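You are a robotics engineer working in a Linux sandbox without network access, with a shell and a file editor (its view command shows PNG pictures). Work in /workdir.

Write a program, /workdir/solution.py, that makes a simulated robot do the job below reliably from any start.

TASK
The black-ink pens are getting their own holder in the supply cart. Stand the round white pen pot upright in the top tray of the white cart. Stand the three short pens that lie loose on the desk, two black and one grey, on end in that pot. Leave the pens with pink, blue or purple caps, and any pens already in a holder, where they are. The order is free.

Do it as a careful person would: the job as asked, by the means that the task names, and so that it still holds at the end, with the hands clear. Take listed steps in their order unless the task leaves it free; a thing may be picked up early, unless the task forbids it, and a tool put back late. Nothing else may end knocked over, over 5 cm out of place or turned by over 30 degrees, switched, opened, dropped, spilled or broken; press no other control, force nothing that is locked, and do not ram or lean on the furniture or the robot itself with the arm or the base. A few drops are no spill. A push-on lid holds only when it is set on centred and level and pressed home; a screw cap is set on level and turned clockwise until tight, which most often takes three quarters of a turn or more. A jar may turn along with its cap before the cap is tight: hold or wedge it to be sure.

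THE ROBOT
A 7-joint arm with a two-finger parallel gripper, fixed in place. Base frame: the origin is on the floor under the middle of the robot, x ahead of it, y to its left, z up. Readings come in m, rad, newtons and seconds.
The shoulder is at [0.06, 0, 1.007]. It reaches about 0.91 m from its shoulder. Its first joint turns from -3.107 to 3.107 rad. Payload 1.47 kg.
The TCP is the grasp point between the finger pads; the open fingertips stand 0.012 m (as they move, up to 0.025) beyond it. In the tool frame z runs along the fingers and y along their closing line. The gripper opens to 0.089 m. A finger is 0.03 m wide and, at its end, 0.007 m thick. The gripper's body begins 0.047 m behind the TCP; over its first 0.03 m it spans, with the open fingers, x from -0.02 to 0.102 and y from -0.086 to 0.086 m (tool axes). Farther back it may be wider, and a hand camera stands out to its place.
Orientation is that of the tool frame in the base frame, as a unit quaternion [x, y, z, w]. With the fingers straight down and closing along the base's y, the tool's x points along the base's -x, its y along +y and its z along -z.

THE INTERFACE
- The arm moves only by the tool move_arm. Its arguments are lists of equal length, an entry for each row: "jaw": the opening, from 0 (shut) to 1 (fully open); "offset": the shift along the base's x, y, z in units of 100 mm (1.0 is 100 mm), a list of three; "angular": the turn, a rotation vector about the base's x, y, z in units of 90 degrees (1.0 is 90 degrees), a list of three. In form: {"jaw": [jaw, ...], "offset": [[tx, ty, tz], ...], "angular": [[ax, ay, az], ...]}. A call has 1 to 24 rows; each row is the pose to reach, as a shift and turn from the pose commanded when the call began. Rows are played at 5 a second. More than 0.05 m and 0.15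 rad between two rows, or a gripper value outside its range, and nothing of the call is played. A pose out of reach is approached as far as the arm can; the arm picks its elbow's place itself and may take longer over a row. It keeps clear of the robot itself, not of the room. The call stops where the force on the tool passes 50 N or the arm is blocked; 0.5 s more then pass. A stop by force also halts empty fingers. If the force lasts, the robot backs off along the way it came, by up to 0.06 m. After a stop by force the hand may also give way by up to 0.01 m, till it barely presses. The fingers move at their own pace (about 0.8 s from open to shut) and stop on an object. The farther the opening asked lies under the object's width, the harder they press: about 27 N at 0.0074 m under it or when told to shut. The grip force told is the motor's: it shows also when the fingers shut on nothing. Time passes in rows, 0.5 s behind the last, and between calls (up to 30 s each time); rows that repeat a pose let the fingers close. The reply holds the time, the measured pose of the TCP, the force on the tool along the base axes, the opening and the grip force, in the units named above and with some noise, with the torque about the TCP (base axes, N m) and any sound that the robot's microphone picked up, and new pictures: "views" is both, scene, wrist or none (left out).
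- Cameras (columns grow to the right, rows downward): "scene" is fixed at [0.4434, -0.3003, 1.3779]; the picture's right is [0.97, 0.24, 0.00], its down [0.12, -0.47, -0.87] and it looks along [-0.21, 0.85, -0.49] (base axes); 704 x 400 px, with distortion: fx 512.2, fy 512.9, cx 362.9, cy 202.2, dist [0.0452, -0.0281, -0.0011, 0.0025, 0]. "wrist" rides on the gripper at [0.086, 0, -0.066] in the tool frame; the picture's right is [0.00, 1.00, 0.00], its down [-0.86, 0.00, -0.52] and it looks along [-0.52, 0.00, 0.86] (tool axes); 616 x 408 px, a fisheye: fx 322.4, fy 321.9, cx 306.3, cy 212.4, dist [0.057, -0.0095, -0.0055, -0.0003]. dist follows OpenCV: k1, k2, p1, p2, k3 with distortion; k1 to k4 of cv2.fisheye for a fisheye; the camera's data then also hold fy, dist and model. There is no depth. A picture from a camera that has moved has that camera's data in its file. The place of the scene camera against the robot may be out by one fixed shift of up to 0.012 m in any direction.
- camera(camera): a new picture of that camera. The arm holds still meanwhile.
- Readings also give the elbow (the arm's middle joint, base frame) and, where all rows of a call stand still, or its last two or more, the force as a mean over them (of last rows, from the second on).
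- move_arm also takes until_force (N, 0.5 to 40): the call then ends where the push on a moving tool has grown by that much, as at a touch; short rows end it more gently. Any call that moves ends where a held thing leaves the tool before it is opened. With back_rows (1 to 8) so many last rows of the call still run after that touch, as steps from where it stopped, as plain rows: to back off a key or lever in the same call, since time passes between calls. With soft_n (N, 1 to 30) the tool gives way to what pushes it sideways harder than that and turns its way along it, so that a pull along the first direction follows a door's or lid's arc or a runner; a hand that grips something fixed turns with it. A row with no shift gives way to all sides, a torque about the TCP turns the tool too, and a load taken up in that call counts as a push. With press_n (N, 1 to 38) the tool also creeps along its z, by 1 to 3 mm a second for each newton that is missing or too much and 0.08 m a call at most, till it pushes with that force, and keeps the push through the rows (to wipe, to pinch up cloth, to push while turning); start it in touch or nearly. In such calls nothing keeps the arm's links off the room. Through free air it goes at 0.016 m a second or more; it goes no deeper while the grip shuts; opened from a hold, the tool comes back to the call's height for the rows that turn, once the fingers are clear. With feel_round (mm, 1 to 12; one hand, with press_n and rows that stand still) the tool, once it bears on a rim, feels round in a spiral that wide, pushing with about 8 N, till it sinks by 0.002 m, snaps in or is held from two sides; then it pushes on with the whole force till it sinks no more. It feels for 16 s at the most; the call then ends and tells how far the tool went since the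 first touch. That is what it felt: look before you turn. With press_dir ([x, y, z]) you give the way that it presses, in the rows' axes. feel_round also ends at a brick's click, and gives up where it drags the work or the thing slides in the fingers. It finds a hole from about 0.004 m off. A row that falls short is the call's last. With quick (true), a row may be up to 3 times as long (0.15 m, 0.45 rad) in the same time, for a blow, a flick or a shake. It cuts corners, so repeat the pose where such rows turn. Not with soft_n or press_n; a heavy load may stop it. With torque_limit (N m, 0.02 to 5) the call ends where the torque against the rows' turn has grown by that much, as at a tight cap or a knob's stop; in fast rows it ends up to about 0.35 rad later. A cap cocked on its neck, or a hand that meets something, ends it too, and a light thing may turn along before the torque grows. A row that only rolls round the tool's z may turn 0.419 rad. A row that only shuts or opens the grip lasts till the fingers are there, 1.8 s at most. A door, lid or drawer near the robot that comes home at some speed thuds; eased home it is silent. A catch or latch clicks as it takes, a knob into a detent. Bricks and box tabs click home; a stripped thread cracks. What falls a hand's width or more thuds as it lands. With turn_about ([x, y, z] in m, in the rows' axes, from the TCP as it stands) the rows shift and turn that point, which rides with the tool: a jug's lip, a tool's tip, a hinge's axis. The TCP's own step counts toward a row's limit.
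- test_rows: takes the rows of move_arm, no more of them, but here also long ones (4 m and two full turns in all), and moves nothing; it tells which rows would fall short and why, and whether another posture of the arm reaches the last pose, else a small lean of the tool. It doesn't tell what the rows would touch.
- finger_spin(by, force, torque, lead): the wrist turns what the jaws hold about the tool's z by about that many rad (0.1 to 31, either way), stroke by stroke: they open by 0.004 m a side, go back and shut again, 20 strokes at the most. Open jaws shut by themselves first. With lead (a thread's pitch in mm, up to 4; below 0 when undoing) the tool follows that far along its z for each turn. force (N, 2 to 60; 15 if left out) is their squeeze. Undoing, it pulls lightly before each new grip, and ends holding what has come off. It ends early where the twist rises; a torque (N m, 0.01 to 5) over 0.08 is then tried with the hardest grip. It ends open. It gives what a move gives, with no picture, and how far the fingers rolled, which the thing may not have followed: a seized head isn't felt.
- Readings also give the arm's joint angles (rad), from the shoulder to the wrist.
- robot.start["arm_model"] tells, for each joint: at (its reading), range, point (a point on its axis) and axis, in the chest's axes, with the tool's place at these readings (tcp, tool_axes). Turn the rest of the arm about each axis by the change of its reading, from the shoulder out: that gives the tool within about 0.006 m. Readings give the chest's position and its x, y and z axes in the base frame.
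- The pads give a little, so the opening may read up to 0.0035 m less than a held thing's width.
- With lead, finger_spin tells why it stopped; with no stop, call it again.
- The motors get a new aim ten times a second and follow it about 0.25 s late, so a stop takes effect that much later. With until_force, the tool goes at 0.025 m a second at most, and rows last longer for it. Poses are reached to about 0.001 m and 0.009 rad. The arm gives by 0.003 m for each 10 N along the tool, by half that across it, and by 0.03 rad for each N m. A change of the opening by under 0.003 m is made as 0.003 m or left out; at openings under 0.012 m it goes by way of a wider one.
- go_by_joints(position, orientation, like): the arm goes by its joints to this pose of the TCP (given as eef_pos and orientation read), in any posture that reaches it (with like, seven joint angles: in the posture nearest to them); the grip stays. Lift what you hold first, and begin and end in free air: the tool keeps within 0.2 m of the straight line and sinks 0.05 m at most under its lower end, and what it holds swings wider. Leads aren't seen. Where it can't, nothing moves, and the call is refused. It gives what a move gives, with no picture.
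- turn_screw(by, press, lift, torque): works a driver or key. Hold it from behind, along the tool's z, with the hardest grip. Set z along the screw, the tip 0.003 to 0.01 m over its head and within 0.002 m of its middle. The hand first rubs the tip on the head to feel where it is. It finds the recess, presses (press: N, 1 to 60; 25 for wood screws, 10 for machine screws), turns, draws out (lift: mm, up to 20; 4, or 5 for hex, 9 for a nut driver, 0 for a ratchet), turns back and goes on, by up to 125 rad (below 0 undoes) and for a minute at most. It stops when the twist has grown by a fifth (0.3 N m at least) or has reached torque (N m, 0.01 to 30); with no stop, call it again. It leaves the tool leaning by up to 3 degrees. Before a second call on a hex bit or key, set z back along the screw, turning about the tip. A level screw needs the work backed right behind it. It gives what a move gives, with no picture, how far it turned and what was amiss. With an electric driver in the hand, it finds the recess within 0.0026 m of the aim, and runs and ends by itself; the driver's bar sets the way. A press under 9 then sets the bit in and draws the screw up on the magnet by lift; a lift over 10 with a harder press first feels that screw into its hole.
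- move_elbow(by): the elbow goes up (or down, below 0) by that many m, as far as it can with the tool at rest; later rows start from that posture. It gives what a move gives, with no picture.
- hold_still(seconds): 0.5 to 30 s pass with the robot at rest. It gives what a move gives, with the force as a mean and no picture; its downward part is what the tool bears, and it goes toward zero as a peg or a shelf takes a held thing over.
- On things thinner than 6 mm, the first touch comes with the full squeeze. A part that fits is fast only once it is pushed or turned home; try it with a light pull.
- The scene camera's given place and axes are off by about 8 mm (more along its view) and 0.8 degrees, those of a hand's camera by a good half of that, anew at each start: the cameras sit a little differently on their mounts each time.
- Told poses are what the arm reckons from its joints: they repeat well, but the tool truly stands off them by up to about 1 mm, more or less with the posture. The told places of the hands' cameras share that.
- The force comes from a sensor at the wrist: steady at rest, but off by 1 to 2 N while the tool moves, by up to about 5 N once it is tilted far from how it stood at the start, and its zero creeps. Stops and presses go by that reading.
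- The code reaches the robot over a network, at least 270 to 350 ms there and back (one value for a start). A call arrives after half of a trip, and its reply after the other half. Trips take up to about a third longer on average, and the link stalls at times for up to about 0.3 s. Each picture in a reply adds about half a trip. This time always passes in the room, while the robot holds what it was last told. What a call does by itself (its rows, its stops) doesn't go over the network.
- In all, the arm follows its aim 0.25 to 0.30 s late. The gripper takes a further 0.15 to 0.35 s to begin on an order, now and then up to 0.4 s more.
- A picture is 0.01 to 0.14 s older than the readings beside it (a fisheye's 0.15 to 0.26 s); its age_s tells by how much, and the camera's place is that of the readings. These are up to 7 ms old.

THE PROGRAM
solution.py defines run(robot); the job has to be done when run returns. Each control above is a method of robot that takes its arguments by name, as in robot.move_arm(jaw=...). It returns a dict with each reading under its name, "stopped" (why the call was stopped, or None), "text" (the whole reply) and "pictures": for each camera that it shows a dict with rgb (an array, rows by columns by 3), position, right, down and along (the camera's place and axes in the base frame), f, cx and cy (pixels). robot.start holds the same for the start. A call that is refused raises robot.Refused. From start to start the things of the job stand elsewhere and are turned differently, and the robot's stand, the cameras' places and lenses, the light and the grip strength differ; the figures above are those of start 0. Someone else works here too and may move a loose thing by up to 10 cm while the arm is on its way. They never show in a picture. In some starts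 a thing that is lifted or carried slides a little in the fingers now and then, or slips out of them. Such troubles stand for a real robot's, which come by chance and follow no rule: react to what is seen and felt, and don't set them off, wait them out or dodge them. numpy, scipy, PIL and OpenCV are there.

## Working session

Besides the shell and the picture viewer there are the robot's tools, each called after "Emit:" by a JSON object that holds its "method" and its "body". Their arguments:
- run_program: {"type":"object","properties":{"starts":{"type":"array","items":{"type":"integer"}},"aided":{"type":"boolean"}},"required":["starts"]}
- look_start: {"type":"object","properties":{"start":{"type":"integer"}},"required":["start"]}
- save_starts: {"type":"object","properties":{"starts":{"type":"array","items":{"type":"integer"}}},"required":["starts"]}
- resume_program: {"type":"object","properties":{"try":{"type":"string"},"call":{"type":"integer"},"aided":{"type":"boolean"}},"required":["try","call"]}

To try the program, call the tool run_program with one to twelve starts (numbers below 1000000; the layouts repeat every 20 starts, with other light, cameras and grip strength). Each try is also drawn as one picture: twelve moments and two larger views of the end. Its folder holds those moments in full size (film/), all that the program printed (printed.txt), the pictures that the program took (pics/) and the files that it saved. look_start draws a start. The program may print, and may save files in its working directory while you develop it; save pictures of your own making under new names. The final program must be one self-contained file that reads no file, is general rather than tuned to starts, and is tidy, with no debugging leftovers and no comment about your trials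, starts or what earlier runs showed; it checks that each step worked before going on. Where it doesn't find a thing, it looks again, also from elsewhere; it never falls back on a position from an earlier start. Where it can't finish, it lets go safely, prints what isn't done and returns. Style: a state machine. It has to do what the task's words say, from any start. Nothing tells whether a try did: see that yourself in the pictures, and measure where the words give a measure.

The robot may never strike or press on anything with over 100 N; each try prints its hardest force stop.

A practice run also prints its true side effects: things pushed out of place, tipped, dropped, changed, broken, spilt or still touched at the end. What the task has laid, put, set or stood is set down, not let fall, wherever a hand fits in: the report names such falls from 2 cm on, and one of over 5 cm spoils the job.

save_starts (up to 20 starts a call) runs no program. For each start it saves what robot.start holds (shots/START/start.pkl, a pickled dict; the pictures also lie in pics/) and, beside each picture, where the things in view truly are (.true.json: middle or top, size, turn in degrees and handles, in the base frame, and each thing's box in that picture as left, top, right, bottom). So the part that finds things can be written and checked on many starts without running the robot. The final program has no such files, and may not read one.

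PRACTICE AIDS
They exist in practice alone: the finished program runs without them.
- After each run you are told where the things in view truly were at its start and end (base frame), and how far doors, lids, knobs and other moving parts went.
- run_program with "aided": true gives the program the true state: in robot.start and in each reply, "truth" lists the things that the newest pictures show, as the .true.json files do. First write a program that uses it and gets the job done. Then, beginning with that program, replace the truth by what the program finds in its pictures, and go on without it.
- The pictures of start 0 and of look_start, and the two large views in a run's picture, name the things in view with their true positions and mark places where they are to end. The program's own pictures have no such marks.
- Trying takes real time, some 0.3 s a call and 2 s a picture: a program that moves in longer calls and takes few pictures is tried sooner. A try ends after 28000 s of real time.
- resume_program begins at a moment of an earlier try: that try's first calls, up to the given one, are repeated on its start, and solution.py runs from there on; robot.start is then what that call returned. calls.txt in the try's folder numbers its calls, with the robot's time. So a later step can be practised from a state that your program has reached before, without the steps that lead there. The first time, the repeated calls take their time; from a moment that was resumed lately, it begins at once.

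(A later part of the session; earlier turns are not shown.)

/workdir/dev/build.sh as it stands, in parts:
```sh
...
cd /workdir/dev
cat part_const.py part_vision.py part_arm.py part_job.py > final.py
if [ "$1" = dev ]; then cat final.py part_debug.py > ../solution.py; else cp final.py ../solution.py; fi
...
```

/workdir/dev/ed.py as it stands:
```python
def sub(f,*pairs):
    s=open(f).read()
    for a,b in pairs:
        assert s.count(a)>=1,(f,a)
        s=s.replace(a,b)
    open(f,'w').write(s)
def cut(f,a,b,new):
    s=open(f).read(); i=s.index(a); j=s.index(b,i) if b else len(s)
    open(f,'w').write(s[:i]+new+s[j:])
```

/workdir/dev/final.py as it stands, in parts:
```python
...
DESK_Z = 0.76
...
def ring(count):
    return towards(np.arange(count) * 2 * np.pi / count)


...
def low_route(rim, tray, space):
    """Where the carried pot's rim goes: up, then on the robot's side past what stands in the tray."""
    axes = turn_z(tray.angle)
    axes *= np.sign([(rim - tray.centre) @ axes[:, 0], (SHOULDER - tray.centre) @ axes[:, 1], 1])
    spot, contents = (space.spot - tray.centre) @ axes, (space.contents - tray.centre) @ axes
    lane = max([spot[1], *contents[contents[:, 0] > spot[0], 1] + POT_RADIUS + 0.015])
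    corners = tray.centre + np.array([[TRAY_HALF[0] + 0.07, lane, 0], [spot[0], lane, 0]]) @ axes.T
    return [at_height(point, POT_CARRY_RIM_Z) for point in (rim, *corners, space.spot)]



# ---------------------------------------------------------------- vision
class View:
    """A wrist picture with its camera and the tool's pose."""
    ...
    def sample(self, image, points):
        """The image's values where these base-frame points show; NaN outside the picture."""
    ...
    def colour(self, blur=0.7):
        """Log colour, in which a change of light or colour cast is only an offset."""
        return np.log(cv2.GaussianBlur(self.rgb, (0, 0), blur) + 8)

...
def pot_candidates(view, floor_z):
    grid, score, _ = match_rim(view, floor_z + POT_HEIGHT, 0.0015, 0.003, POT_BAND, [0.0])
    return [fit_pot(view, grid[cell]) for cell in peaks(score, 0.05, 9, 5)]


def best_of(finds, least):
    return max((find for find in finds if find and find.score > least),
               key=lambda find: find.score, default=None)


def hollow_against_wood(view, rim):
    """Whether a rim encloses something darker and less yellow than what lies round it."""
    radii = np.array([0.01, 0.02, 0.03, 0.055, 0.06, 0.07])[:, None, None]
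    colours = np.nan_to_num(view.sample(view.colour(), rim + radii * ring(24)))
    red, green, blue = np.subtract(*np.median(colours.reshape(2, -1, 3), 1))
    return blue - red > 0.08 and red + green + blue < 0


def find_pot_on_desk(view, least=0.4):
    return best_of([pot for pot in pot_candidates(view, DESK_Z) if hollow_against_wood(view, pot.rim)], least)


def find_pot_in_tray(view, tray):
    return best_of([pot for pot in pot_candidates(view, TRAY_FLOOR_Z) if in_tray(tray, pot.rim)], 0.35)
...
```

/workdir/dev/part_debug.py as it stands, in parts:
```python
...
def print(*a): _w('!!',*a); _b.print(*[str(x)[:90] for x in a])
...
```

View /tmp/m.png

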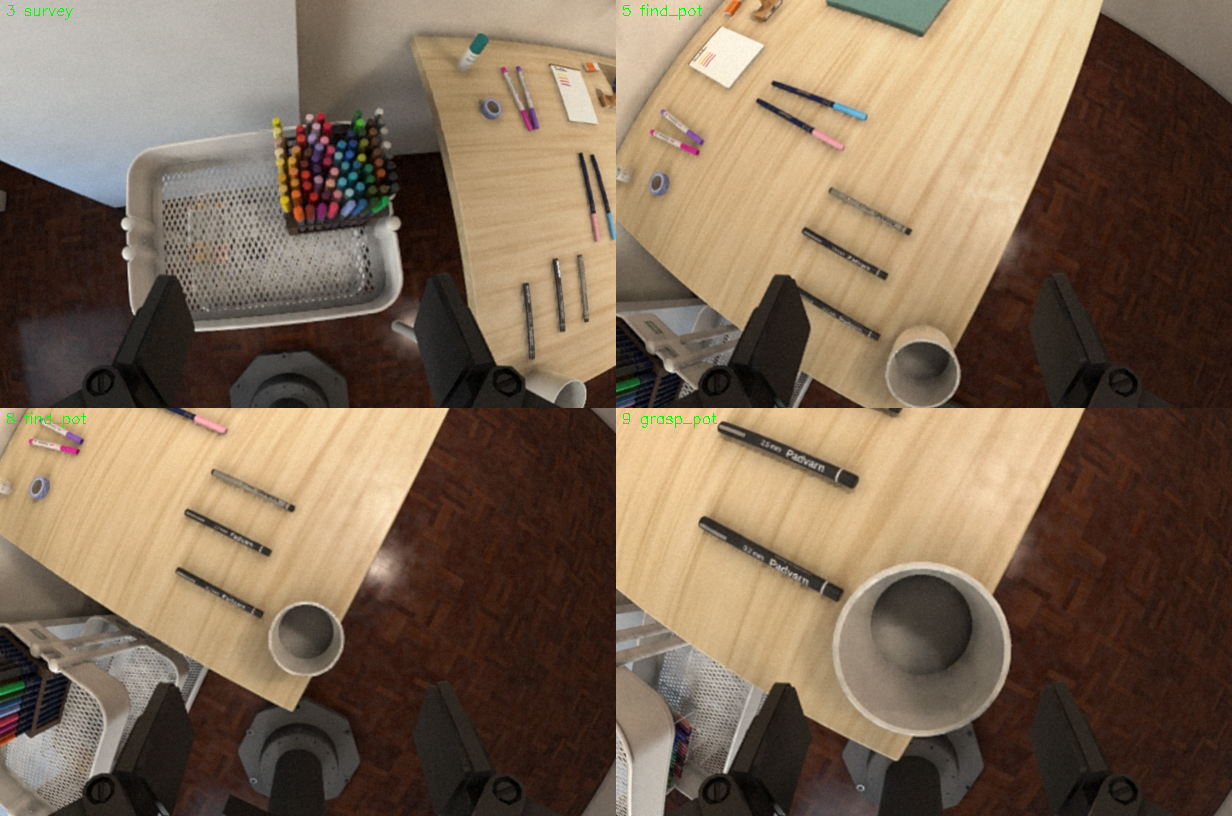

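```bash
cd /workdir/dev; ls ../runs | tr '\n' ' '; echo; nproc; cat ../runs/023_start79/printed.txt | tail -20; cat > t19.py <<'E'
import pickle,numpy as np
from final import *
L=pickle.load(open('/workdir/runs/023_start79/log.pkl','rb'))
for i in (3,5,8,9):
    e=L[i]; r=e['read']
    v=View(e['pic'],np.array(r['eef_pos']),Rotation.from_quat(r['orientation']).as_matrix(),L[-1]['err'])
    for p in pot_candidates(v,DESK_Z)[:2]:
        radii = np.array([0.01, 0.02, 0.03, 0.055, 0.06, 0.07])[:, None, None]
        c = np.nan_to_num(v.sample(v.colour(), p.rim + radii * ring(24))).reshape(2,-1,3)
        print(i,p,np.median(c,1).round(2).tolist(),np.percentile(c[1],80,axis=0).round(2),hollow_against_wood(v,p.rim))
E
python t19.py
```

```text
002_start0 003_start0 004_start1 004_start17 004_start2 004_start5 005_start0 005_start3 005_start4 005_start5 005_start6 005_start7 005_start8 005_start9 006_start0 006_start10 006_start11 006_start12 007_start10 007_start11 007_start12 007_start13 007_start14 007_start15 007_start16 007_start17 007_start18 007_start19 008_start11 008_start12 008_start15 008_start17 009_start20 009_start21 009_start22 009_start23 009_start24 009_start30 009_start36 009_start38 009_start39 010_start25 010_start26 010_start27 010_start28 010_start29 010_start31 010_start32 010_start33 010_start34 010_start35 010_start38 010_start39 011_start0 011_start11 011_start12 011_start14 011_start27 011_start31 012_start0 012_start11 012_start12 012_start14 012_start27 012_start31 013_start11 013_start12 013_start27 013_start31 014_start0 014_start11 014_start12 014_start14 014_start27 014_start31 015_start0 015_start11 015_start12 015_start14 015_start27 015_start31 016_start36 017_start22 018_start0 018_start11 018_start12 018_start14 018_start27 018_start31 019_start40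 019_start41 019_start42 019_start43 019_start44 019_start45 019_start46 019_start47 019_start48 019_start49 019_start50 019_start51 021_start1008 021_start1009 021_start1012 021_start1014 021_start1017 021_start52 021_start53 021_start55 021_start56 021_start58 021_start59 021_start63 022_start1008 022_start11 022_start12 022_start14 022_start27 022_start31 022_start40 022_start41 022_start49 022_start50 022_start52 022_start55 023_start60 023_start61 023_start62 023_start64 023_start65 023_start66 023_start73 023_start74 023_start77 023_start78 023_start79 023_start83 
2
Not finished: the step FIND_POT keeps failing.
The pot does not stand in the tray.
3 of the 3 pens do not stand in the pot.
3 Pot(rim=array([0.50951908, 0.23901832, 0.858     ]), score=np.float32(0.2584498)) [[4.550000190734863, 4.480000019073486, 4.389999866485596], [3.8499999046325684, 3.569999933242798, 3.259999990463257]] [5.25 5.1  4.84] False
3 Pot(rim=array([0.15451908, 0.66051832, 0.858     ]), score=np.float32(0.16463321)) [[4.269999980926514, 3.799999952316284, 3.9600000381469727], [4.619999885559082, 4.309999942779541, 4.010000228881836]] [5.   4.93 4.64] True
5 Pot(rim=array([0.50846273, 0.23693739, 0.858     ]), score=np.float32(0.7286046)) [[4.489999771118164, 4.389999866485596, 4.269999980926514], [4.28000020980835, 3.859999895095825, 3.630000114440918]] [5.1  4.93 4.65] False
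5 Pot(rim=array([0.36446273, 0.46683739, 0.858     ]), score=np.float32(0.21926524)) [[4.579999923706055, 4.5, 4.380000114440918], [3.9600000381469727, 3.8399999141693115, 3.7100000381469727]] [4.89 4.8  4.72] False
8 Pot(rim=array([0.5084044, 0.2382064, 0.858    ]), score=np.float32(0.8747649)) [[4.380000114440918, 4.309999942779541, 4.179999828338623], [5.090000152587891, 4.929999828338623, 4.659999847412109]] [5.28 5.11 4.82] True
8 Pot(rim=array([0.2126044, 0.4858064, 0.858    ]), score=np.float32(0.16144219)) [[5.159999847412109, 5.130000114440918, 5.079999923706055], [4.960000038146973, 4.889999866485596, 4.800000190734863]] [5.14 5.11 5.07] False
9 Pot(rim=array([0.50802973, 0.23751434, 0.858     ]), score=np.float32(0.9245461)) [[4.619999885559082, 4.539999961853027, 4.420000076293945], [4.679999828338623, 4.590000152587891, 4.5]] [5.35 5.18 4.9 ] False
9 Pot(rim=array([0.58172973, 0.20921434, 0.858     ]), score=np.float32(0.19964609)) [[4.429999828338623, 3.890000104904175, 3.559999942779541], [4.300000190734863, 3.8499999046325684, 3.569999933242798]] [5.43 5.28 5.02] False
```

```bash
cd /workdir/dev; cat > t20.py <<'E'
import pickle,glob,numpy as np,sys
from final import *
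out=[]
for d in sorted(glob.glob('/workdir/runs/019_*')+glob.glob('/workdir/runs/021_*')+glob.glob('/workdir/runs/022_*')+glob.glob('/workdir/runs/023_*')):
    L=pickle.load(open(d+'/log.pkl','rb'))
    n=0
    for i,e in enumerate(L):
        if e['tag'] not in ('survey','find_tray','find_pot','grasp_pot','check_pot','recover'): continue
        n+=1
        if n>12: break
        r=e['read']
        v=View(e['pic'],np.array(r['eef_pos']),Rotation.from_quat(r['orientation']).as_matrix(),L[-1]['err'])
        for p in pot_candidates(v,DESK_Z):
            if p.score<0.22: continue
            radii = np.array([0.01, 0.02, 0.03, 0.055, 0.06, 0.07])[:, None, None]
            c = v.sample(v.colour(), p.rim + radii * ring(24)).reshape(2,-1,3)
            out.append((d.split('/')[-1],i,e['tag'],p.rim,float(p.score),c,hollow_against_wood(v,p.rim)))
pickle.dump(out,open('/tmp/cands.pkl','wb'))
print(len(out))
E
time python t20.py; cat > t21.py <<'E'
import pickle,numpy as np
out=pickle.load(open('/tmp/cands.pkl','rb'))
ref={}
for d,i,tag,rim,s,c,h in out:
    if s>0.6 and tag in('find_pot','grasp_pot'): ref.setdefault(d,[]).append(rim)
for d,i,tag,rim,s,c,h in out:
    c=np.nan_to_num(c)
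    true=any(np.linalg.norm(rim-r)<0.02 for r in ref.get(d,[])) and tag!='check_pot'
    red,green,blue=np.median(c[0],0)-np.percentile(c[1],80,axis=0)
    new=blue-red>0.08 and red+green+blue<0
    if (true and not (new and h)) or (not true and (new or s>0.35)): print(d,i,tag,rim.round(3),round(s,2),'TRUE' if true else 'false','old',h,'new',new,round(blue-red,2),round(red+green+blue,2))
T=[(np.median(np.nan_to_num(c)[0],0)-np.percentile(np.nan_to_num(c)[1],80,axis=0)) for d,i,tag,rim,s,c,h in out if s>0.6 and tag in('find_pot','grasp_pot')]
T=np.array(T); print(len(T),np.percentile(T[:,2]-T[:,0],[0,5,50,100]),np.percentile(T.sum(1),[0,50,95,100]))
E
python t21.py
```

```text
629
019_start40 2 survey [0.211 0.653 0.858] 0.24 false old True new True 0.12 -2.94
019_start40 3 survey [0.489 0.638 0.858] 0.45 TRUE old True new False 0.07 -2.04
019_start40 10 find_pot [0.193 0.513 0.858] 0.36 false old False new False 0.02 -0.52
019_start40 14 find_pot [0.225 0.472 0.858] 0.31 false old False new True 0.09 -0.61
019_start41 11 check_pot [-0.001  0.609  0.858] 0.22 false old False new True 0.51 -2.65
019_start43 2 survey [0.794 0.091 0.858] 0.31 false old True new True 0.21 -1.08
019_start43 3 survey [0.79  0.088 0.858] 0.47 false old True new True 0.23 -1.66
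019_start43 6 find_tray [0.79  0.087 0.858] 0.54 false old True new True 0.2 -1.4
019_start43 7 find_tray [0.794 0.091 0.858] 0.3 false old True new True 0.22 -1.07
019_start43 9 find_tray [0.791 0.088 0.858] 0.46 false old True new True 0.21 -1.53
019_start43 10 find_tray [0.787 0.087 0.858] 0.54 false old True new True 0.19 -2.68
019_start43 10 find_tray [0.511 0.407 0.858] 0.24 false old True new True 0.61 -1.71
019_start43 12 find_tray [0.788 0.089 0.858] 0.45 false old True new True 0.23 -2.2
019_start43 12 find_tray [0.455 0.252 0.858] 0.31 false old False new True 0.16 -0.96
019_start44 1 survey [0.491 0.048 0.858] 0.24 false old False new True 0.57 -1.58
019_start44 2 survey [0.211 0.594 0.858] 0.22 false old True new True 0.3 -3.33
019_start44 3 survey [0.232 0.396 0.858] 0.23 false old False new True 0.45 -1.71
019_start44 4 find_tray [0.177 0.609 0.858] 0.24 false old True new True 1.06 -2.08
019_start44 5 find_pot [0.202 0.577 0.858] 0.26 false old True new True 0.17 -1.25
019_start44 5 find_pot [0.17  0.599 0.858] 0.27 false old False new True 0.86 -1.34
019_start45 9 check_pot [0.058 0.663 0.858] 0.28 false old True new True 0.17 -4.17
019_start46 5 find_pot [0.22  0.495 0.858] 0.24 false old False new True 0.29 -1.62
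019_start47 1 survey [0.446 0.658 0.858] 0.52 false old True new True 0.25 -2.58
019_start47 5 find_pot [0.147 0.699 0.858] 0.23 false old False new True 1.03 -1.74
019_start47 6 find_pot [0.446 0.658 0.858] 0.56 false old True new True 0.27 -3.0
019_start47 7 grasp_pot [0.433 0.569 0.858] 0.34 TRUE old False new True 0.13 -2.8
019_start47 8 find_pot [0.203 0.544 0.858] 0.35 false old True new False -0.04 -3.32
019_start48 3 survey [0.131 0.676 0.858] 0.27 false old False new True 0.52 -0.61
019_start48 9 find_tray [0.137 0.671 0.858] 0.3 false old False new True 0.59 -0.52
019_start49 4 find_tray [0.128 0.644 0.858] 0.28 false old True new True 0.24 -2.55
019_start50 10 find_pot [0.125 0.668 0.858] 0.24 false old False new True 0.32 -2.14
019_start51 2 survey [0.574 0.634 0.858] 0.39 false old True new True 0.29 -1.3
019_start51 3 survey [0.575 0.638 0.858] 0.44 false old True new True 0.29 -1.82
019_start51 4 find_tray [0.573 0.636 0.858] 0.56 false old True new True 0.31 -1.48
019_start51 6 find_tray [0.574 0.638 0.858] 0.46 false old True new True 0.22 -2.29
019_start51 6 find_tray [0.184 0.672 0.858] 0.27 false old False new True 0.73 -0.82
019_start51 7 find_tray [0.179 0.717 0.858] 0.23 false old True new True 0.7 -2.1
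019_start51 8 find_pot [0.574 0.637 0.858] 0.53 false old True new True 0.27 -2.26
021_start1009 9 check_pot [-0.04   0.584  0.858] 0.22 false old False new True 0.08 -0.69
021_start1012 1 survey [ 0.489 -0.048  0.858] 0.25 false old False new True 0.45 -1.55
021_start1012 2 survey [0.467 0.136 0.858] 0.24 false old False new True 0.67 -1.94
021_start1012 4 find_tray [-0.087  0.556  0.858] 0.36 false old True new False 0.04 -0.87
021_start1017 2 survey [0.185 0.621 0.858] 0.28 false old False new True 0.54 -0.8
021_start1017 3 survey [0.569 0.252 0.858] 0.44 TRUE old False new True 0.2 -1.03
021_start52 5 find_pot [0.176 0.668 0.858] 0.27 false old False new True 0.5 -1.83
021_start53 6 grasp_pot [0.662 0.125 0.858] 0.51 TRUE old False new True 0.16 -1.95
021_start55 2 survey [0.137 0.67  0.858] 0.27 false old False new True 0.63 -0.26
021_start55 3 survey [0.152 0.632 0.858] 0.25 false old True new True 0.25 -2.95
021_start55 13 find_pot [0.132 0.673 0.858] 0.25 false old False new True 0.59 -0.38
021_start56 2 survey [0.133 0.671 0.858] 0.26 false old False new True 0.68 -0.3
021_start56 3 survey [0.148 0.666 0.858] 0.22 false old True new True 0.53 -1.78
021_start56 4 find_tray [-0.135  0.554  0.858] 0.36 false old False new False -0.01 -0.52
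021_start58 4 find_tray [0.535 0.365 0.858] 0.23 false old True new True 0.21 -1.94
021_start58 6 grasp_pot [0.601 0.32  0.858] 0.24 false old True new True 0.29 -5.14
021_start59 1 survey [0.178 0.627 0.858] 0.28 false old False new True 0.61 -0.51
021_start59 1 survey [ 0.505 -0.004  0.858] 0.25 false old False new True 0.44 -0.02
021_start59 2 survey [0.508 0.238 0.858] 0.53 TRUE old False new True 0.24 -1.53
021_start59 5 find_pot [0.509 0.237 0.858] 0.68 TRUE old False new True 0.24 -1.79
021_start59 5 find_pot [0.29  0.546 0.858] 0.22 false old True new True 0.34 -3.37
021_start59 7 find_pot [0.256 0.495 0.858] 0.35 false old False new True 0.18 -2.68
022_start1008 1 survey [0.425 0.612 0.858] 0.48 false old True new True 0.24 -1.74
022_start1008 1 survey [0.128 0.674 0.858] 0.23 false old False new True 0.84 -0.06
022_start1008 2 survey [0.425 0.612 0.858] 0.4 false old True new True 0.19 -1.95
022_start1008 5 find_pot [0.426 0.612 0.858] 0.59 false old True new True 0.25 -2.14
022_start1008 5 find_pot [0.125 0.669 0.858] 0.23 false old True new True 0.23 -2.39
022_start11 1 survey [0.186 0.674 0.858] 0.29 false old False new True 0.71 -0.52
022_start11 4 find_tray [-0.087  0.544  0.858] 0.38 false old False new False -0.0 -0.77
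022_start14 1 survey [0.43  0.196 0.858] 0.29 false old False new True 0.24 -0.94
022_start27 1 survey [ 0.487 -0.015  0.858] 0.23 false old False new True 0.38 -0.15
022_start27 1 survey [0.221 0.601 0.858] 0.23 false old True new True 0.34 -3.69
022_start31 1 survey [0.177 0.685 0.858] 0.23 false old False new True 0.63 -0.36
022_start40 1 survey [0.49  0.639 0.858] 0.47 false old True new True 0.15 -1.83
022_start40 2 survey [0.488 0.637 0.858] 0.43 false old True new False 0.06 -2.08
022_start40 5 find_pot [0.49  0.638 0.858] 0.59 false old True new True 0.22 -2.37
022_start40 6 grasp_pot [0.403 0.649 0.858] 0.67 TRUE old False new False 0.02 -3.92
022_start41 1 survey [0.121 0.565 0.858] 0.23 false old False new True 0.58 -1.62
022_start41 5 find_pot [0.123 0.589 0.858] 0.23 false old False new True 0.89 -0.66
022_start50 2 survey [0.139 0.667 0.858] 0.24 false old False new True 0.65 -0.41
022_start52 5 find_pot [0.176 0.668 0.858] 0.29 false old False new True 0.45 -1.78
022_start55 1 survey [0.562 0.595 0.858] 0.42 false old True new True 0.25 -1.46
022_start55 2 survey [0.562 0.596 0.858] 0.39 false old True new True 0.19 -1.98
022_start55 2 survey [0.137 0.67  0.858] 0.27 false old False new True 0.63 -0.26
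022_start55 3 survey [0.151 0.635 0.858] 0.25 false old True new True 0.24 -2.8
022_start55 5 find_pot [0.562 0.595 0.858] 0.52 false old True new True 0.27 -2.1
023_start60 1 survey [0.135 0.614 0.858] 0.22 false old False new True 0.67 -1.81
023_start60 2 survey [0.49  0.64  0.858] 0.52 TRUE old True new False 0.02 -2.7
023_start60 4 find_tray [-0.137  0.504  0.858] 0.37 false old False new False -0.03 -0.85
023_start60 5 find_pot [0.212 0.502 0.858] 0.27 false old False new True 0.34 -1.88
023_start60 5 find_pot [0.155 0.626 0.858] 0.23 false old False new True 0.23 -2.08
023_start62 1 survey [0.529 0.41  0.858] 0.24 false old False new True 0.63 -1.88
023_start62 4 find_tray [0.259 0.521 0.858] 0.37 false old False new False -0.02 -0.74
023_start62 5 find_pot [0.503 0.279 0.858] 0.31 false old False new True 0.39 -1.34
023_start65 3 survey [-0.095  0.543  0.858] 0.38 false old False new False -0.0 -0.71
023_start65 5 find_pot [0.224 0.665 0.858] 0.22 false old False new True 0.14 -2.46
023_start66 2 survey [0.558 0.649 0.858] 0.44 TRUE old True new False 0.03 -2.23
023_start74 4 find_tray [0.528 0.305 0.858] 0.24 false old False new True 0.09 -3.95
023_start74 9 find_tray [0.431 0.243 0.858] 0.36 false old False new False -0.02 -1.26
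023_start77 2 survey [0.185 0.62  0.858] 0.24 false old False new True 0.57 -0.68
023_start79 2 survey [0.509 0.239 0.858] 0.54 TRUE old False new True 0.23 -2.1
023_start79 2 survey [0.184 0.62  0.858] 0.25 false old False new True 0.55 -0.27
023_start79 3 survey [0.51  0.239 0.858] 0.26 TRUE old False new True 0.24 -1.78
023_start79 5 find_pot [0.508 0.237 0.858] 0.73 TRUE old False new True 0.24 -1.54
023_start79 7 find_pot [0.256 0.495 0.858] 0.3 false old False new True 0.09 -0.79
023_start79 9 grasp_pot [0.508 0.238 0.858] 0.92 TRUE old False new True 0.26 -1.86
023_start79 10 find_pot [0.508 0.237 0.858] 0.71 TRUE old False new True 0.23 -1.48
023_start79 12 find_pot [0.256 0.496 0.858] 0.28 false old False new True 0.1 -1.01
023_start83 1 survey [0.457 0.24  0.858] 0.31 false old False new True 0.16 -1.25
107 [0.01529837 0.16152368 0.22646093 0.30900621] [-3.9406085  -2.66622496 -1.86609235 -1.48165035]
real	1m18.707s
user	1m13.867s
sys	0m5.393s
```

```bash
cd /workdir/dev; cat > t22.py <<'E'
import pickle,numpy as np
out=pickle.load(open('/tmp/cands.pkl','rb'))
last={}
for d,i,tag,rim,s,c,h in out:
    if tag=='grasp_pot':
        if d not in last or last[d][0]<i or s>last[d][1]: last[d]=(i,s,h)
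print(sorted((round(s,2),d) for d,(i,s,h) in last.items())[:12])
print(sorted([(round(s,2),d,i) for d,i,tag,rim,s,c,h in out if tag=='check_pot'])[-5:])
print(sorted([(round(s,2),d,i,tag) for d,i,tag,rim,s,c,h in out if rim[0]<0.33])[-8:])
E
python t22.py
```

```text
[(0.72, '021_start52'), (0.72, '023_start64'), (0.74, '021_start1008'), (0.74, '021_start1009'), (0.75, '022_start52'), (0.76, '019_start45'), (0.76, '019_start50'), (0.77, '022_start1008'), (0.79, '022_start31'), (0.8, '019_start51'), (0.81, '021_start53'), (0.81, '022_start27')]
[(0.28, '019_start45', 9), (0.3, '019_start45', 9), (0.3, '023_start65', 8), (0.31, '019_start45', 9), (0.31, '019_start45', 9)]
[(0.35, '021_start59', 7, 'find_pot'), (0.36, '019_start40', 10, 'find_pot'), (0.36, '021_start1012', 4, 'find_tray'), (0.36, '021_start56', 4, 'find_tray'), (0.37, '023_start60', 4, 'find_tray'), (0.37, '023_start62', 4, 'find_tray'), (0.38, '022_start11', 4, 'find_tray'), (0.38, '023_start65', 3, 'survey')]
```

```bash
cd /workdir/dev; python - <<'E'
from ed import *
sub('part_vision.py',('''def find_pot_on_desk(view, least=0.4):
    return best_of([pot for pot in pot_candidates(view, DESK_Z) if hollow_against_wood(view, pot.rim)], least)
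''','''def find_pot_on_desk(view, least=0.4):
    """A crisp rim is proof enough, also at the desk's edge; a faint one has to show against wood."""
    return best_of([pot for pot in pot_candidates(view, DESK_Z)
                    if pot.score > 0.55 or hollow_against_wood(view, pot.rim)], least)
'''))
sub('part_const.py',('''space.spot)]


''','''space.spot)]

'''))
E
./build.sh dev; grep -n -B3 -A2 -- '-- vision' final.py
```

```text
1020 final.py
151-    return [at_height(point, POT_CARRY_RIM_Z) for point in (rim, *corners, space.spot)]
152-
153-
154:# ---------------------------------------------------------------- vision
155-
156-class View:
```

Emit:
{"method": "run_program", "body": {"starts": [119,100,101,102,103,104,105,106,107,108,109,110]}}

```text
start 119: the program ran to its end; ended at 282 s after 111 calls; force stops 0; side effects: none; picture: runs/024_start119/film.png
truly, at the start (base frame, m): pen pot middle [0.508, 0.237, 0.809], turned 87.0 degrees; cart top tray top [0.05, 0.6, 0.692], turned 0.0 degrees; drawing pen middle [0.5, 0.362, 0.766], turned 0.0 degrees; drawing pen middle [0.58, 0.392, 0.766], turned 0.0 degrees; fineliner middle [0.65, 0.389, 0.765], turned 0.0 degrees; drawing pen cap middle [0.5, 0.418, 0.766], turned 0.0 degrees; drawing pen cap middle [0.58, 0.448, 0.766], turned 0.0 degrees; brush pen cap middle [0.228, 0.593, 0.855], turned 15.0 degrees; brush pen cap middle [0.243, 0.607, 0.855], turned 80.0 degrees; brush pen cap middle [0.214, 0.593, 0.855], turned -50.0 degrees; fineliner cap middle [0.65, 0.443, 0.766], turned 0.0 degrees; brush pen cap middle [0.228, 0.607, 0.855], turned -23.0 degrees; brush pen cap middle [0.199, 0.593, 0.855], turned 5.0 degrees; brush pen cap middle [0.243, 0.622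, 0.855], turned -129.0 degrees; brush pen cap middle [0.214, 0.607, 0.855], turned 85.0 degrees; brush pen cap middle [0.185, 0.593, 0.855], turned -50.0 degrees
truly, at the end (base frame, m): pen pot middle [-0.018, 0.598, 0.741], turned 157.0 degrees; drawing pen middle [-0.007, 0.604, 0.763], turned 125.0 degrees; drawing pen middle [-0.012, 0.614, 0.765], turned 124.0 degrees; fineliner middle [-0.003, 0.592, 0.762], turned 69.0 degrees; brush pen cap middle [0.106, 0.607, 0.855], turned -58.0 degrees; brush pen cap middle [0.106, 0.622, 0.855], turned -57.0 degrees; brush pen cap middle [0.106, 0.636, 0.855], turned -84.0 degrees; brush pen cap middle [0.106, 0.655, 0.855], turned -104.0 degrees; brush pen cap middle [0.121, 0.593, 0.855], turned -75.0 degrees; brush pen cap middle [0.121, 0.612, 0.855], turned 18.0 degrees; brush pen cap middle [0.121, 0.626, 0.855], turned 0.0 degrees; brush pen cap middle [0.106, 0.67, 0.855], turned -125.0 degrees; brush pen cap middle [0.121, 0.641, 0.855], turned -125.0 degrees; brush pen cap middle [0.121, 0.655, 0.855], turned 84.0 degrees; brush pen cap middle [0.106, 0.684, 0.855], turned -96.0 degrees; brush pen cap middle [0.136, 0.593, 0.855], turned -105.0 degrees
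The pot stands in the top tray with the three pens in it.

start 100: the program ran to its end; ended at 316 s after 125 calls; force stops 0; side effects: none; picture: runs/024_start100/film.png
truly, at the start (base frame, m): pen pot middle [0.491, 0.637, 0.809], turned -87.0 degrees; cart top tray top [0.0, 0.6, 0.692], turned 0.0 degrees; drawing pen middle [0.45, 0.362, 0.766], turned 0.0 degrees; drawing pen middle [0.53, 0.392, 0.766], turned 0.0 degrees; fineliner middle [0.6, 0.389, 0.765], turned 0.0 degrees; brush pen cap middle [0.086, 0.593, 0.855], turned -105.0 degrees; brush pen cap middle [0.1, 0.593, 0.855], turned -35.0 degrees; brush pen cap middle [0.071, 0.593, 0.855], turned -75.0 degrees; brush pen cap middle [0.115, 0.593, 0.855], turned 5.0 degrees; brush pen cap middle [0.135, 0.593, 0.855], turned -50.0 degrees; brush pen cap middle [0.091, 0.607, 0.855], turned -9.0 degrees; brush pen cap middle [0.149, 0.593, 0.855], turned 5.0 degrees; brush pen cap middle [0.105, 0.607, 0.855], turned -160.0 degrees; brush pen cap middle [0.12, 0.607, 0.855], turned -46.0 degrees; brush pen cap middle [0.056, 0.607, 0.855], turned -58.0 degrees; brush pen cap middle [0.071, 0.612, 0.855], turned 18.0 degrees
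truly, at the end (base frame, m): pen pot middle [-0.07, 0.6, 0.741], turned -35.0 degrees; cart top tray top [0.0, 0.6, 0.692], turned 0.0 degrees; drawing pen middle [-0.06, 0.611, 0.764], turned 138.0 degrees; drawing pen middle [-0.058, 0.6, 0.763], turned 133.0 degrees; fineliner middle [-0.049, 0.589, 0.767], turned 97.0 degrees; brush pen cap middle [0.056, 0.607, 0.855], turned -58.0 degrees; brush pen cap middle [0.056, 0.622, 0.855], turned -57.0 degrees; brush pen cap middle [0.056, 0.636, 0.855], turned -84.0 degrees; brush pen cap middle [0.071, 0.593, 0.855], turned -75.0 degrees; brush pen cap middle [0.071, 0.612, 0.855], turned 18.0 degrees; brush pen cap middle [0.056, 0.655, 0.855], turned -104.0 degrees; brush pen cap middle [0.071, 0.626, 0.855], turned 0.0 degrees; brush pen cap middle [0.056, 0.67, 0.855], turned -125.0 degrees; brush pen cap middle [0.071, 0.641, 0.855], turned -125.0 degrees; brush pen cap middle [0.086, 0.593, 0.855], turned -105.0 degrees; brush pen cap middle [0.071, 0.655, 0.855], turned 84.0 degrees
The pot slid in the fingers; taking it anew.
The pot stands in the top tray with the three pens in it.

start 101: the program ran to its end; ended at 284 s after 110 calls; force stops 0; side effects: none; picture: runs/024_start101/film.png
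truly, at the start (base frame, m): pen pot middle [0.471, 0.623, 0.809], turned -83.0 degrees; cart top tray top [0.0, 0.55, 0.692], turned 0.0 degrees; drawing pen middle [0.45, 0.312, 0.766], turned 0.0 degrees; drawing pen middle [0.53, 0.342, 0.766], turned 0.0 degrees; fineliner middle [0.6, 0.339, 0.765], turned 0.0 degrees; brush pen cap middle [0.178, 0.543, 0.855], turned 15.0 degrees; brush pen cap middle [0.193, 0.557, 0.855], turned 80.0 degrees; brush pen cap middle [0.164, 0.543, 0.855], turned -50.0 degrees; brush pen cap middle [0.178, 0.557, 0.855], turned -23.0 degrees; brush pen cap middle [0.149, 0.543, 0.855], turned 5.0 degrees; brush pen cap middle [0.164, 0.557, 0.855], turned 85.0 degrees; brush pen cap middle [0.193, 0.572, 0.855], turned -129.0 degrees; brush pen cap middle [0.135, 0.543, 0.855], turned -50.0 degrees; brush pen cap middle [0.178, 0.576, 0.855], turned -160.0 degrees; brush pen cap middle [0.149, 0.562, 0.855], turned -72.0 degrees; brush pen cap middle [0.164, 0.572, 0.855], turned 5.0 degrees
truly, at the end (base frame, m): pen pot middle [-0.069, 0.55, 0.741], turned -32.0 degrees; cart top tray top [0.0, 0.55, 0.692], turned 0.0 degrees; drawing pen middle [-0.059, 0.562, 0.764], turned 142.0 degrees; drawing pen middle [-0.046, 0.541, 0.77], turned 125.0 degrees; fineliner middle [-0.058, 0.551, 0.761], turned 108.0 degrees; brush pen cap middle [0.056, 0.557, 0.855], turned -58.0 degrees; brush pen cap middle [0.056, 0.572, 0.855], turned -57.0 degrees; brush pen cap middle [0.056, 0.586, 0.855], turned -84.0 degrees; brush pen cap middle [0.056, 0.605, 0.855], turned -104.0 degrees; brush pen cap middle [0.071, 0.543, 0.855], turned -75.0 degrees; brush pen cap middle [0.071, 0.562, 0.855], turned 18.0 degrees; brush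 pen cap middle [0.071, 0.576, 0.855], turned 0.0 degrees; brush pen cap middle [0.056, 0.62, 0.855], turned -125.0 degrees; brush pen cap middle [0.071, 0.591, 0.855], turned -125.0 degrees; brush pen cap middle [0.071, 0.605, 0.855], turned 84.0 degrees; brush pen cap middle [0.056, 0.634, 0.855], turned -96.0 degrees
The pot stands in the top tray with the three pens in it.

start 102: the program ran to its end; ended at 280 s after 110 calls; force stops 0; side effects: none; picture: runs/024_start102/film.png
truly, at the start (base frame, m): pen pot middle [0.691, 0.177, 0.809], turned -133.0 degrees; cart top tray top [0.424, 0.495, 0.692], turned -45.0 degrees; drawing pen middle [0.574, 0.009, 0.766], turned -45.0 degrees; drawing pen middle [0.652, -0.027, 0.766], turned -45.0 degrees; fineliner middle [0.7, -0.078, 0.765], turned -45.0 degrees; brush pen cap middle [0.545, 0.364, 0.855], turned -30.0 degrees; brush pen cap middle [0.535, 0.374, 0.855], turned -95.0 degrees; brush pen cap middle [0.524, 0.384, 0.855], turned -40.0 degrees; brush pen cap middle [0.514, 0.395, 0.855], turned -95.0 degrees; brush pen cap middle [0.5, 0.409, 0.855], turned -40.0 degrees; brush pen cap middle [0.49, 0.419, 0.855], turned -80.0 degrees; brush pen cap middle [0.479, 0.429, 0.855], turned -150.0 degrees; brush pen cap middle [0.555, 0.374, 0.855], turned -68.0 degrees; brush pen cap middle [0.545, 0.384, 0.855], turned 40.0 degrees; brush pen cap middle [0.566, 0.364, 0.855], turned 35.0 degrees; brush pen cap middle [0.524, 0.405, 0.855], turned -115.0 degrees
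truly, at the end (base frame, m): pen pot middle [0.37, 0.543, 0.741], turned -89.0 degrees; drawing pen middle [0.39, 0.547, 0.767], turned 83.0 degrees; drawing pen middle [0.381, 0.537, 0.763], turned 78.0 degrees; fineliner middle [0.38, 0.523, 0.766], turned 56.0 degrees; brush pen cap middle [0.469, 0.461, 0.855], turned -103.0 degrees; brush pen cap middle [0.479, 0.471, 0.855], turned -102.0 degrees; brush pen cap middle [0.489, 0.481, 0.855], turned -129.0 degrees; brush pen cap middle [0.469, 0.44, 0.855], turned -120.0 degrees; brush pen cap middle [0.483, 0.454, 0.855], turned -27.0 degrees; brush pen cap middle [0.493, 0.464, 0.855], turned -45.0 degrees; brush pen cap middle [0.503, 0.495, 0.855], turned -149.0 degrees; brush pen cap middle [0.479, 0.429, 0.855], turned -150.0 degrees; brush pen cap middle [0.503, 0.474, 0.855], turned -170.0 degrees; brush pen cap middle [0.513, 0.505, 0.855], turned -170.0 degrees; brush pen cap middle [0.5, 0.45, 0.855], turned -82.0 degrees; brush pen cap middle [0.513, 0.484, 0.855], turned 39.0 degrees
The pot stands in the top tray with the three pens in it.

start 103: the program ran to its end; ended at 274 s after 111 calls; force stops 0; side effects: none; picture: runs/024_start103/film.png
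truly, at the start (base frame, m): pen pot middle [0.786, 0.083, 0.809], turned -180.0 degrees; cart top tray top [0.389, 0.46, 0.692], turned -45.0 degrees; drawing pen middle [0.539, -0.027, 0.766], turned -45.0 degrees; drawing pen middle [0.617, -0.062, 0.766], turned -45.0 degrees; fineliner middle [0.664, -0.113, 0.765], turned -45.0 degrees; brush pen cap middle [0.51, 0.328, 0.855], turned -30.0 degrees; brush pen cap middle [0.499, 0.339, 0.855], turned -95.0 degrees; brush pen cap middle [0.489, 0.349, 0.855], turned -40.0 degrees; brush pen cap middle [0.531, 0.328, 0.855], turned 35.0 degrees; brush pen cap middle [0.479, 0.359, 0.855], turned -95.0 degrees; brush pen cap middle [0.52, 0.339, 0.855], turned -68.0 degrees; brush pen cap middle [0.51, 0.349, 0.855], turned 40.0 degrees; brush pen cap middle [0.465, 0.373, 0.855], turned -40.0 degrees; brush pen cap middle [0.541, 0.338, 0.855], turned -174.0 degrees; brush pen cap middle [0.503, 0.363, 0.855], turned -117.0 degrees; brush pen cap middle [0.489, 0.37, 0.855], turned -115.0 degrees
truly, at the end (base frame, m): pen pot middle [0.34, 0.503, 0.741], turned -125.0 degrees; drawing pen middle [0.35, 0.497, 0.763], turned 97.0 degrees; drawing pen middle [0.355, 0.508, 0.764], turned 103.0 degrees; fineliner middle [0.352, 0.483, 0.767], turned 65.0 degrees; brush pen cap middle [0.434, 0.425, 0.855], turned -103.0 degrees; brush pen cap middle [0.444, 0.435, 0.855], turned -102.0 degrees; brush pen cap middle [0.454, 0.446, 0.855], turned -129.0 degrees; brush pen cap middle [0.468, 0.459, 0.855], turned -149.0 degrees; brush pen cap middle [0.434, 0.404, 0.855], turned -120.0 degrees; brush pen cap middle [0.447, 0.418, 0.855], turned -27.0 degrees; brush pen cap middle [0.458, 0.428, 0.855],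 turned -45.0 degrees; brush pen cap middle [0.478, 0.469, 0.855], turned -170.0 degrees; brush pen cap middle [0.468, 0.439, 0.855], turned -170.0 degrees; brush pen cap middle [0.478, 0.449, 0.855], turned 39.0 degrees; brush pen cap middle [0.488, 0.48, 0.855], turned -141.0 degrees; brush pen cap middle [0.444, 0.394, 0.855], turned -150.0 degrees
The pot stands in the top tray with the three pens in it.

start 104: the program ran to its end; ended at 276 s after 111 calls; force stops 0; side effects: none; picture: runs/024_start104/film.png
truly, at the start (base frame, m): pen pot middle [0.582, 0.576, 0.809], turned 20.0 degrees; cart top tray top [0.05, 0.55, 0.692], turned 0.0 degrees; drawing pen middle [0.5, 0.312, 0.766], turned 0.0 degrees; drawing pen middle [0.58, 0.342, 0.766], turned 0.0 degrees; fineliner middle [0.65, 0.339, 0.765], turned 0.0 degrees; drawing pen cap middle [0.5, 0.368, 0.766], turned 0.0 degrees; brush pen cap middle [0.228, 0.543, 0.855], turned 15.0 degrees; brush pen cap middle [0.243, 0.557, 0.855], turned 80.0 degrees; brush pen cap middle [0.214, 0.543, 0.855], turned -50.0 degrees; brush pen cap middle [0.228, 0.557, 0.855], turned -23.0 degrees; brush pen cap middle [0.199, 0.543, 0.855], turned 5.0 degrees; brush pen cap middle [0.214, 0.557, 0.855], turned 85.0 degrees; brush pen cap middle [0.243, 0.572, 0.855], turned -129.0 degrees; brush pen cap middle [0.185, 0.543, 0.855], turned -50.0 degrees; brush pen cap middle [0.228, 0.576, 0.855], turned -160.0 degrees; brush pen cap middle [0.199, 0.562, 0.855], turned -72.0 degrees
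truly, at the end (base frame, m): pen pot middle [-0.022, 0.55, 0.741], turned 71.0 degrees; cart top tray top [0.05, 0.55, 0.692], turned 0.0 degrees; drawing pen middle [-0.013, 0.565, 0.765], turned 129.0 degrees; drawing pen middle [-0.011, 0.553, 0.763], turned 116.0 degrees; fineliner middle [-0.008, 0.541, 0.762], turned 94.0 degrees; brush pen cap middle [0.106, 0.557, 0.855], turned -58.0 degrees; brush pen cap middle [0.106, 0.572, 0.855], turned -57.0 degrees; brush pen cap middle [0.106, 0.586, 0.855], turned -84.0 degrees; brush pen cap middle [0.106, 0.605, 0.855], turned -104.0 degrees; brush pen cap middle [0.121, 0.543, 0.855], turned -75.0 degrees; brush pen cap middle [0.121, 0.562, 0.855], turned 18.0 degrees; brush pen cap middle [0.121, 0.576, 0.855], turned 0.0 degrees; brush pen cap middle [0.106, 0.62, 0.855], turned -125.0 degrees; brush pen cap middle [0.121, 0.591, 0.855], turned -125.0 degrees; brush pen cap middle [0.106, 0.634, 0.855], turned -96.0 degrees; brush pen cap middle [0.121, 0.605, 0.855], turned 84.0 degrees
The pot stands in the top tray with the three pens in it.

start 105: the program ran to its end; ended at 280 s after 110 calls; force stops 0; side effects: none; picture: runs/024_start105/film.png
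truly, at the start (base frame, m): pen pot middle [0.588, 0.635, 0.809], turned -178.0 degrees; cart top tray top [0.05, 0.65, 0.692], turned 0.0 degrees; drawing pen middle [0.5, 0.412, 0.766], turned 0.0 degrees; drawing pen middle [0.58, 0.442, 0.766], turned 0.0 degrees; fineliner middle [0.65, 0.439, 0.765], turned 0.0 degrees; drawing pen cap middle [0.5, 0.468, 0.766], turned 0.0 degrees
truly, at the end (base frame, m): pen pot middle [-0.019, 0.642, 0.741], turned -130.0 degrees; cart top tray top [0.05, 0.65, 0.692], turned 0.0 degrees; drawing pen middle [-0.009, 0.648, 0.763], turned 124.0 degrees; drawing pen middle [-0.009, 0.661, 0.768], turned 121.0 degrees; fineliner middle [-0.004, 0.636, 0.762], turned 99.0 degrees; brush pen cap middle [0.106, 0.657, 0.855], turned -58.0 degrees; brush pen cap middle [0.106, 0.672, 0.855], turned -57.0 degrees; brush pen cap middle [0.121, 0.643, 0.855], turned -75.0 degrees; brush pen cap middle [0.106, 0.686, 0.855], turned -84.0 degrees; brush pen cap middle [0.121, 0.662, 0.855], turned 18.0 degrees; brush pen cap middle [0.121, 0.676, 0.855], turned 0.0 degrees; brush pen cap middle [0.136, 0.643, 0.855], turned -105.0 degrees; brush pen cap middle [0.106, 0.705, 0.855], turned -104.0 degrees; brush pen cap middle [0.121, 0.691, 0.855], turned -125.0 degrees; brush pen cap middle [0.141, 0.657, 0.855], turned -9.0 degrees; brush pen cap middle [0.136, 0.672, 0.855], turned -37.0 degrees
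The pot stands in the top tray with the three pens in it.

start 106: the program ran to its end; ended at 279 s after 111 calls; force stops 0; side effects: none; picture: runs/024_start106/film.png
truly, at the start (base frame, m): pen pot middle [0.558, 0.646, 0.809], turned -113.0 degrees; cart top tray top [0.0, 0.6, 0.692], turned 0.0 degrees; drawing pen middle [0.45, 0.362, 0.766], turned 0.0 degrees; drawing pen middle [0.53, 0.392, 0.766], turned 0.0 degrees; fineliner middle [0.6, 0.389, 0.765], turned 0.0 degrees; drawing pen cap middle [0.45, 0.418, 0.766], turned 0.0 degrees
truly, at the end (base frame, m): pen pot middle [-0.067, 0.6, 0.741], turned -61.0 degrees; drawing pen middle [-0.055, 0.603, 0.763], turned 126.0 degrees; drawing pen middle [-0.052, 0.618, 0.769], turned 127.0 degrees; fineliner middle [-0.052, 0.592, 0.762], turned 94.0 degrees; brush pen cap middle [0.056, 0.607, 0.855], turned -58.0 degrees; brush pen cap middle [0.056, 0.622, 0.855], turned -57.0 degrees; brush pen cap middle [0.056, 0.636, 0.855], turned -84.0 degrees; brush pen cap middle [0.071, 0.593, 0.855], turned -75.0 degrees; brush pen cap middle [0.071, 0.612, 0.855], turned 18.0 degrees; brush pen cap middle [0.056, 0.655, 0.855], turned -104.0 degrees; brush pen cap middle [0.071, 0.626, 0.855], turned 0.0 degrees; brush pen cap middle [0.056, 0.67, 0.855], turned -125.0 degrees; brush pen cap middle [0.071, 0.641, 0.855], turned -125.0 degrees; brush pen cap middle [0.086, 0.593, 0.855], turned -105.0 degrees; brush pen cap middle [0.071, 0.655, 0.855], turned 84.0 degrees; brush pen cap middle [0.056, 0.684, 0.855], turned -96.0 degrees
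The pot stands in the top tray with the three pens in it.

start 107: the program ran to its end; ended at 273 s after 109 calls; force stops 0; side effects: none; picture: runs/024_start107/film.png
truly, at the start (base frame, m): pen pot middle [0.448, 0.66, 0.809], turned 68.0 degrees; cart top tray top [0.0, 0.65, 0.692], turned 0.0 degrees; drawing pen middle [0.45, 0.412, 0.766], turned 0.0 degrees; drawing pen middle [0.53, 0.442, 0.766], turned 0.0 degrees; fineliner middle [0.6, 0.439, 0.765], turned 0.0 degrees; drawing pen cap middle [0.45, 0.468, 0.766], turned 0.0 degrees; drawing pen cap middle [0.53, 0.498, 0.766], turned 0.0 degrees
truly, at the end (base frame, m): pen pot middle [-0.068, 0.643, 0.741], turned 103.0 degrees; drawing pen middle [-0.058, 0.663, 0.768], turned 131.0 degrees; drawing pen middle [-0.058, 0.649, 0.763], turned 127.0 degrees; fineliner middle [-0.054, 0.638, 0.762], turned 76.0 degrees; brush pen cap middle [0.056, 0.657, 0.855], turned -58.0 degrees; brush pen cap middle [0.071, 0.643, 0.855], turned -75.0 degrees; brush pen cap middle [0.056, 0.672, 0.855], turned -57.0 degrees; brush pen cap middle [0.071, 0.662, 0.855], turned 18.0 degrees; brush pen cap middle [0.056, 0.686, 0.855], turned -84.0 degrees; brush pen cap middle [0.086, 0.643, 0.855], turned -105.0 degrees; brush pen cap middle [0.071, 0.676, 0.855], turned 0.0 degrees; brush pen cap middle [0.056, 0.705, 0.855], turned -104.0 degrees; brush pen cap middle [0.071, 0.691, 0.855], turned -125.0 degrees; brush pen cap middle [0.091, 0.657, 0.855], turned -9.0 degrees; brush pen cap middle [0.086, 0.672, 0.855], turned -37.0 degrees; brush pen cap middle [0.1, 0.643, 0.855], turned -35.0 degrees
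The pot stands in the top tray with the three pens in it.

start 108: the program ran to its end; ended at 284 s after 110 calls; force stops 0; side effects: none; picture: runs/024_start108/film.png
truly, at the start (base frame, m): pen pot middle [0.427, 0.611, 0.809], turned 98.0 degrees; cart top tray top [0.0, 0.65, 0.692], turned 0.0 degrees; drawing pen middle [0.45, 0.412, 0.766], turned 0.0 degrees; drawing pen middle [0.53, 0.442, 0.766], turned 0.0 degrees; fineliner middle [0.6, 0.439, 0.765], turned 0.0 degrees; drawing pen cap middle [0.45, 0.468, 0.766], turned 0.0 degrees
truly, at the end (base frame, m): pen pot middle [-0.069, 0.645, 0.741], turned 141.0 degrees; drawing pen middle [-0.06, 0.657, 0.764], turned 141.0 degrees; drawing pen middle [-0.056, 0.645, 0.763], turned 120.0 degrees; fineliner middle [-0.048, 0.636, 0.767], turned 105.0 degrees; brush pen cap middle [0.056, 0.657, 0.855], turned -58.0 degrees; brush pen cap middle [0.071, 0.643, 0.855], turned -75.0 degrees; brush pen cap middle [0.056, 0.672, 0.855], turned -57.0 degrees; brush pen cap middle [0.071, 0.662, 0.855], turned 18.0 degrees; brush pen cap middle [0.056, 0.686, 0.855], turned -84.0 degrees; brush pen cap middle [0.086, 0.643, 0.855], turned -105.0 degrees; brush pen cap middle [0.071, 0.676, 0.855], turned 0.0 degrees; brush pen cap middle [0.056, 0.705, 0.855], turned -104.0 degrees; brush pen cap middle [0.071, 0.691, 0.855], turned -125.0 degrees; brush pen cap middle [0.091, 0.657, 0.855], turned -9.0 degrees; brush pen cap middle [0.086, 0.672, 0.855], turned -37.0 degrees; brush pen cap middle [0.1, 0.643, 0.855], turned -35.0 degrees
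The pot stands in the top tray with the three pens in it.

start 109: the program ran to its end; ended at 284 s after 111 calls; force stops 0; side effects: none; picture: runs/024_start109/film.png
truly, at the start (base frame, m): pen pot middle [0.57, 0.526, 0.809], turned 66.0 degrees; cart top tray top [0.0, 0.55, 0.692], turned 0.0 degrees; drawing pen middle [0.45, 0.312, 0.766], turned 0.0 degrees; drawing pen middle [0.53, 0.342, 0.766], turned 0.0 degrees; fineliner middle [0.6, 0.339, 0.765], turned 0.0 degrees; brush pen cap middle [0.178, 0.543, 0.855], turned 15.0 degrees; brush pen cap middle [0.164, 0.543, 0.855], turned -50.0 degrees; brush pen cap middle [0.193, 0.557, 0.855], turned 80.0 degrees; brush pen cap middle [0.149, 0.543, 0.855], turned 5.0 degrees; brush pen cap middle [0.178, 0.557, 0.855], turned -23.0 degrees; brush pen cap middle [0.164, 0.557, 0.855], turned 85.0 degrees; brush pen cap middle [0.135, 0.543, 0.855], turned -50.0 degrees; brush pen cap middle [0.193, 0.572, 0.855], turned -129.0 degrees; brush pen cap middle [0.149, 0.562, 0.855], turned -72.0 degrees; brush pen cap middle [0.178, 0.576, 0.855], turned -160.0 degrees; brush pen cap middle [0.115, 0.543, 0.855], turned 5.0 degrees
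truly, at the end (base frame, m): pen pot middle [-0.071, 0.552, 0.741], turned 124.0 degrees; cart top tray top [0.0, 0.55, 0.692], turned 0.0 degrees; drawing pen middle [-0.059, 0.553, 0.763], turned 119.0 degrees; drawing pen middle [-0.062, 0.564, 0.764], turned 145.0 degrees; fineliner middle [-0.049, 0.543, 0.766], turned 98.0 degrees; brush pen cap middle [0.056, 0.557, 0.855], turned -58.0 degrees; brush pen cap middle [0.056, 0.572, 0.855], turned -57.0 degrees; brush pen cap middle [0.056, 0.586, 0.855], turned -84.0 degrees; brush pen cap middle [0.056, 0.605, 0.855], turned -104.0 degrees; brush pen cap middle [0.071, 0.543, 0.855], turned -75.0 degrees; brush pen cap middle [0.071, 0.562, 0.855], turned 18.0 degrees; brush pen cap middle [0.071, 0.576, 0.855], turned 0.0 degrees; brush pen cap middle [0.056, 0.62, 0.855], turned -125.0 degrees; brush pen cap middle [0.071, 0.591, 0.855], turned -125.0 degrees; brush pen cap middle [0.071, 0.605, 0.855], turned 84.0 degrees; brush pen cap middle [0.056, 0.634, 0.855], turned -96.0 degrees
The pot stands in the top tray with the three pens in it.

start 110: the program ran to its end; ended at 282 s after 110 calls; force stops 0; side effects: none; picture: runs/024_start110/film.png
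truly, at the start (base frame, m): pen pot middle [0.399, 0.628, 0.809], turned 166.0 degrees; cart top tray top [0.0, 0.65, 0.692], turned 0.0 degrees; drawing pen middle [0.45, 0.412, 0.766], turned 0.0 degrees; drawing pen middle [0.53, 0.442, 0.766], turned 0.0 degrees; fineliner middle [0.6, 0.439, 0.765], turned 0.0 degrees
truly, at the end (base frame, m): pen pot middle [-0.07, 0.648, 0.741], turned -155.0 degrees; cart top tray top [0.0, 0.65, 0.692], turned 0.0 degrees; drawing pen middle [-0.059, 0.667, 0.768], turned 129.0 degrees; drawing pen middle [-0.06, 0.653, 0.763], turned 130.0 degrees; fineliner middle [-0.056, 0.643, 0.762], turned 78.0 degrees; brush pen cap middle [0.056, 0.657, 0.855], turned -58.0 degrees; brush pen cap middle [0.071, 0.643, 0.855], turned -75.0 degrees; brush pen cap middle [0.056, 0.672, 0.855], turned -57.0 degrees; brush pen cap middle [0.071, 0.662, 0.855], turned 18.0 degrees; brush pen cap middle [0.056, 0.686, 0.855], turned -84.0 degrees; brush pen cap middle [0.086, 0.643, 0.855], turned -105.0 degrees; brush pen cap middle [0.071, 0.676, 0.855], turned 0.0 degrees; brush pen cap middle [0.056, 0.705, 0.855], turned -104.0 degrees; brush pen cap middle [0.071, 0.691, 0.855], turned -125.0 degrees; brush pen cap middle [0.091, 0.657, 0.855], turned -9.0 degrees; brush pen cap middle [0.086, 0.672, 0.855], turned -37.0 degrees
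The pot stands in the top tray with the three pens in it.
```

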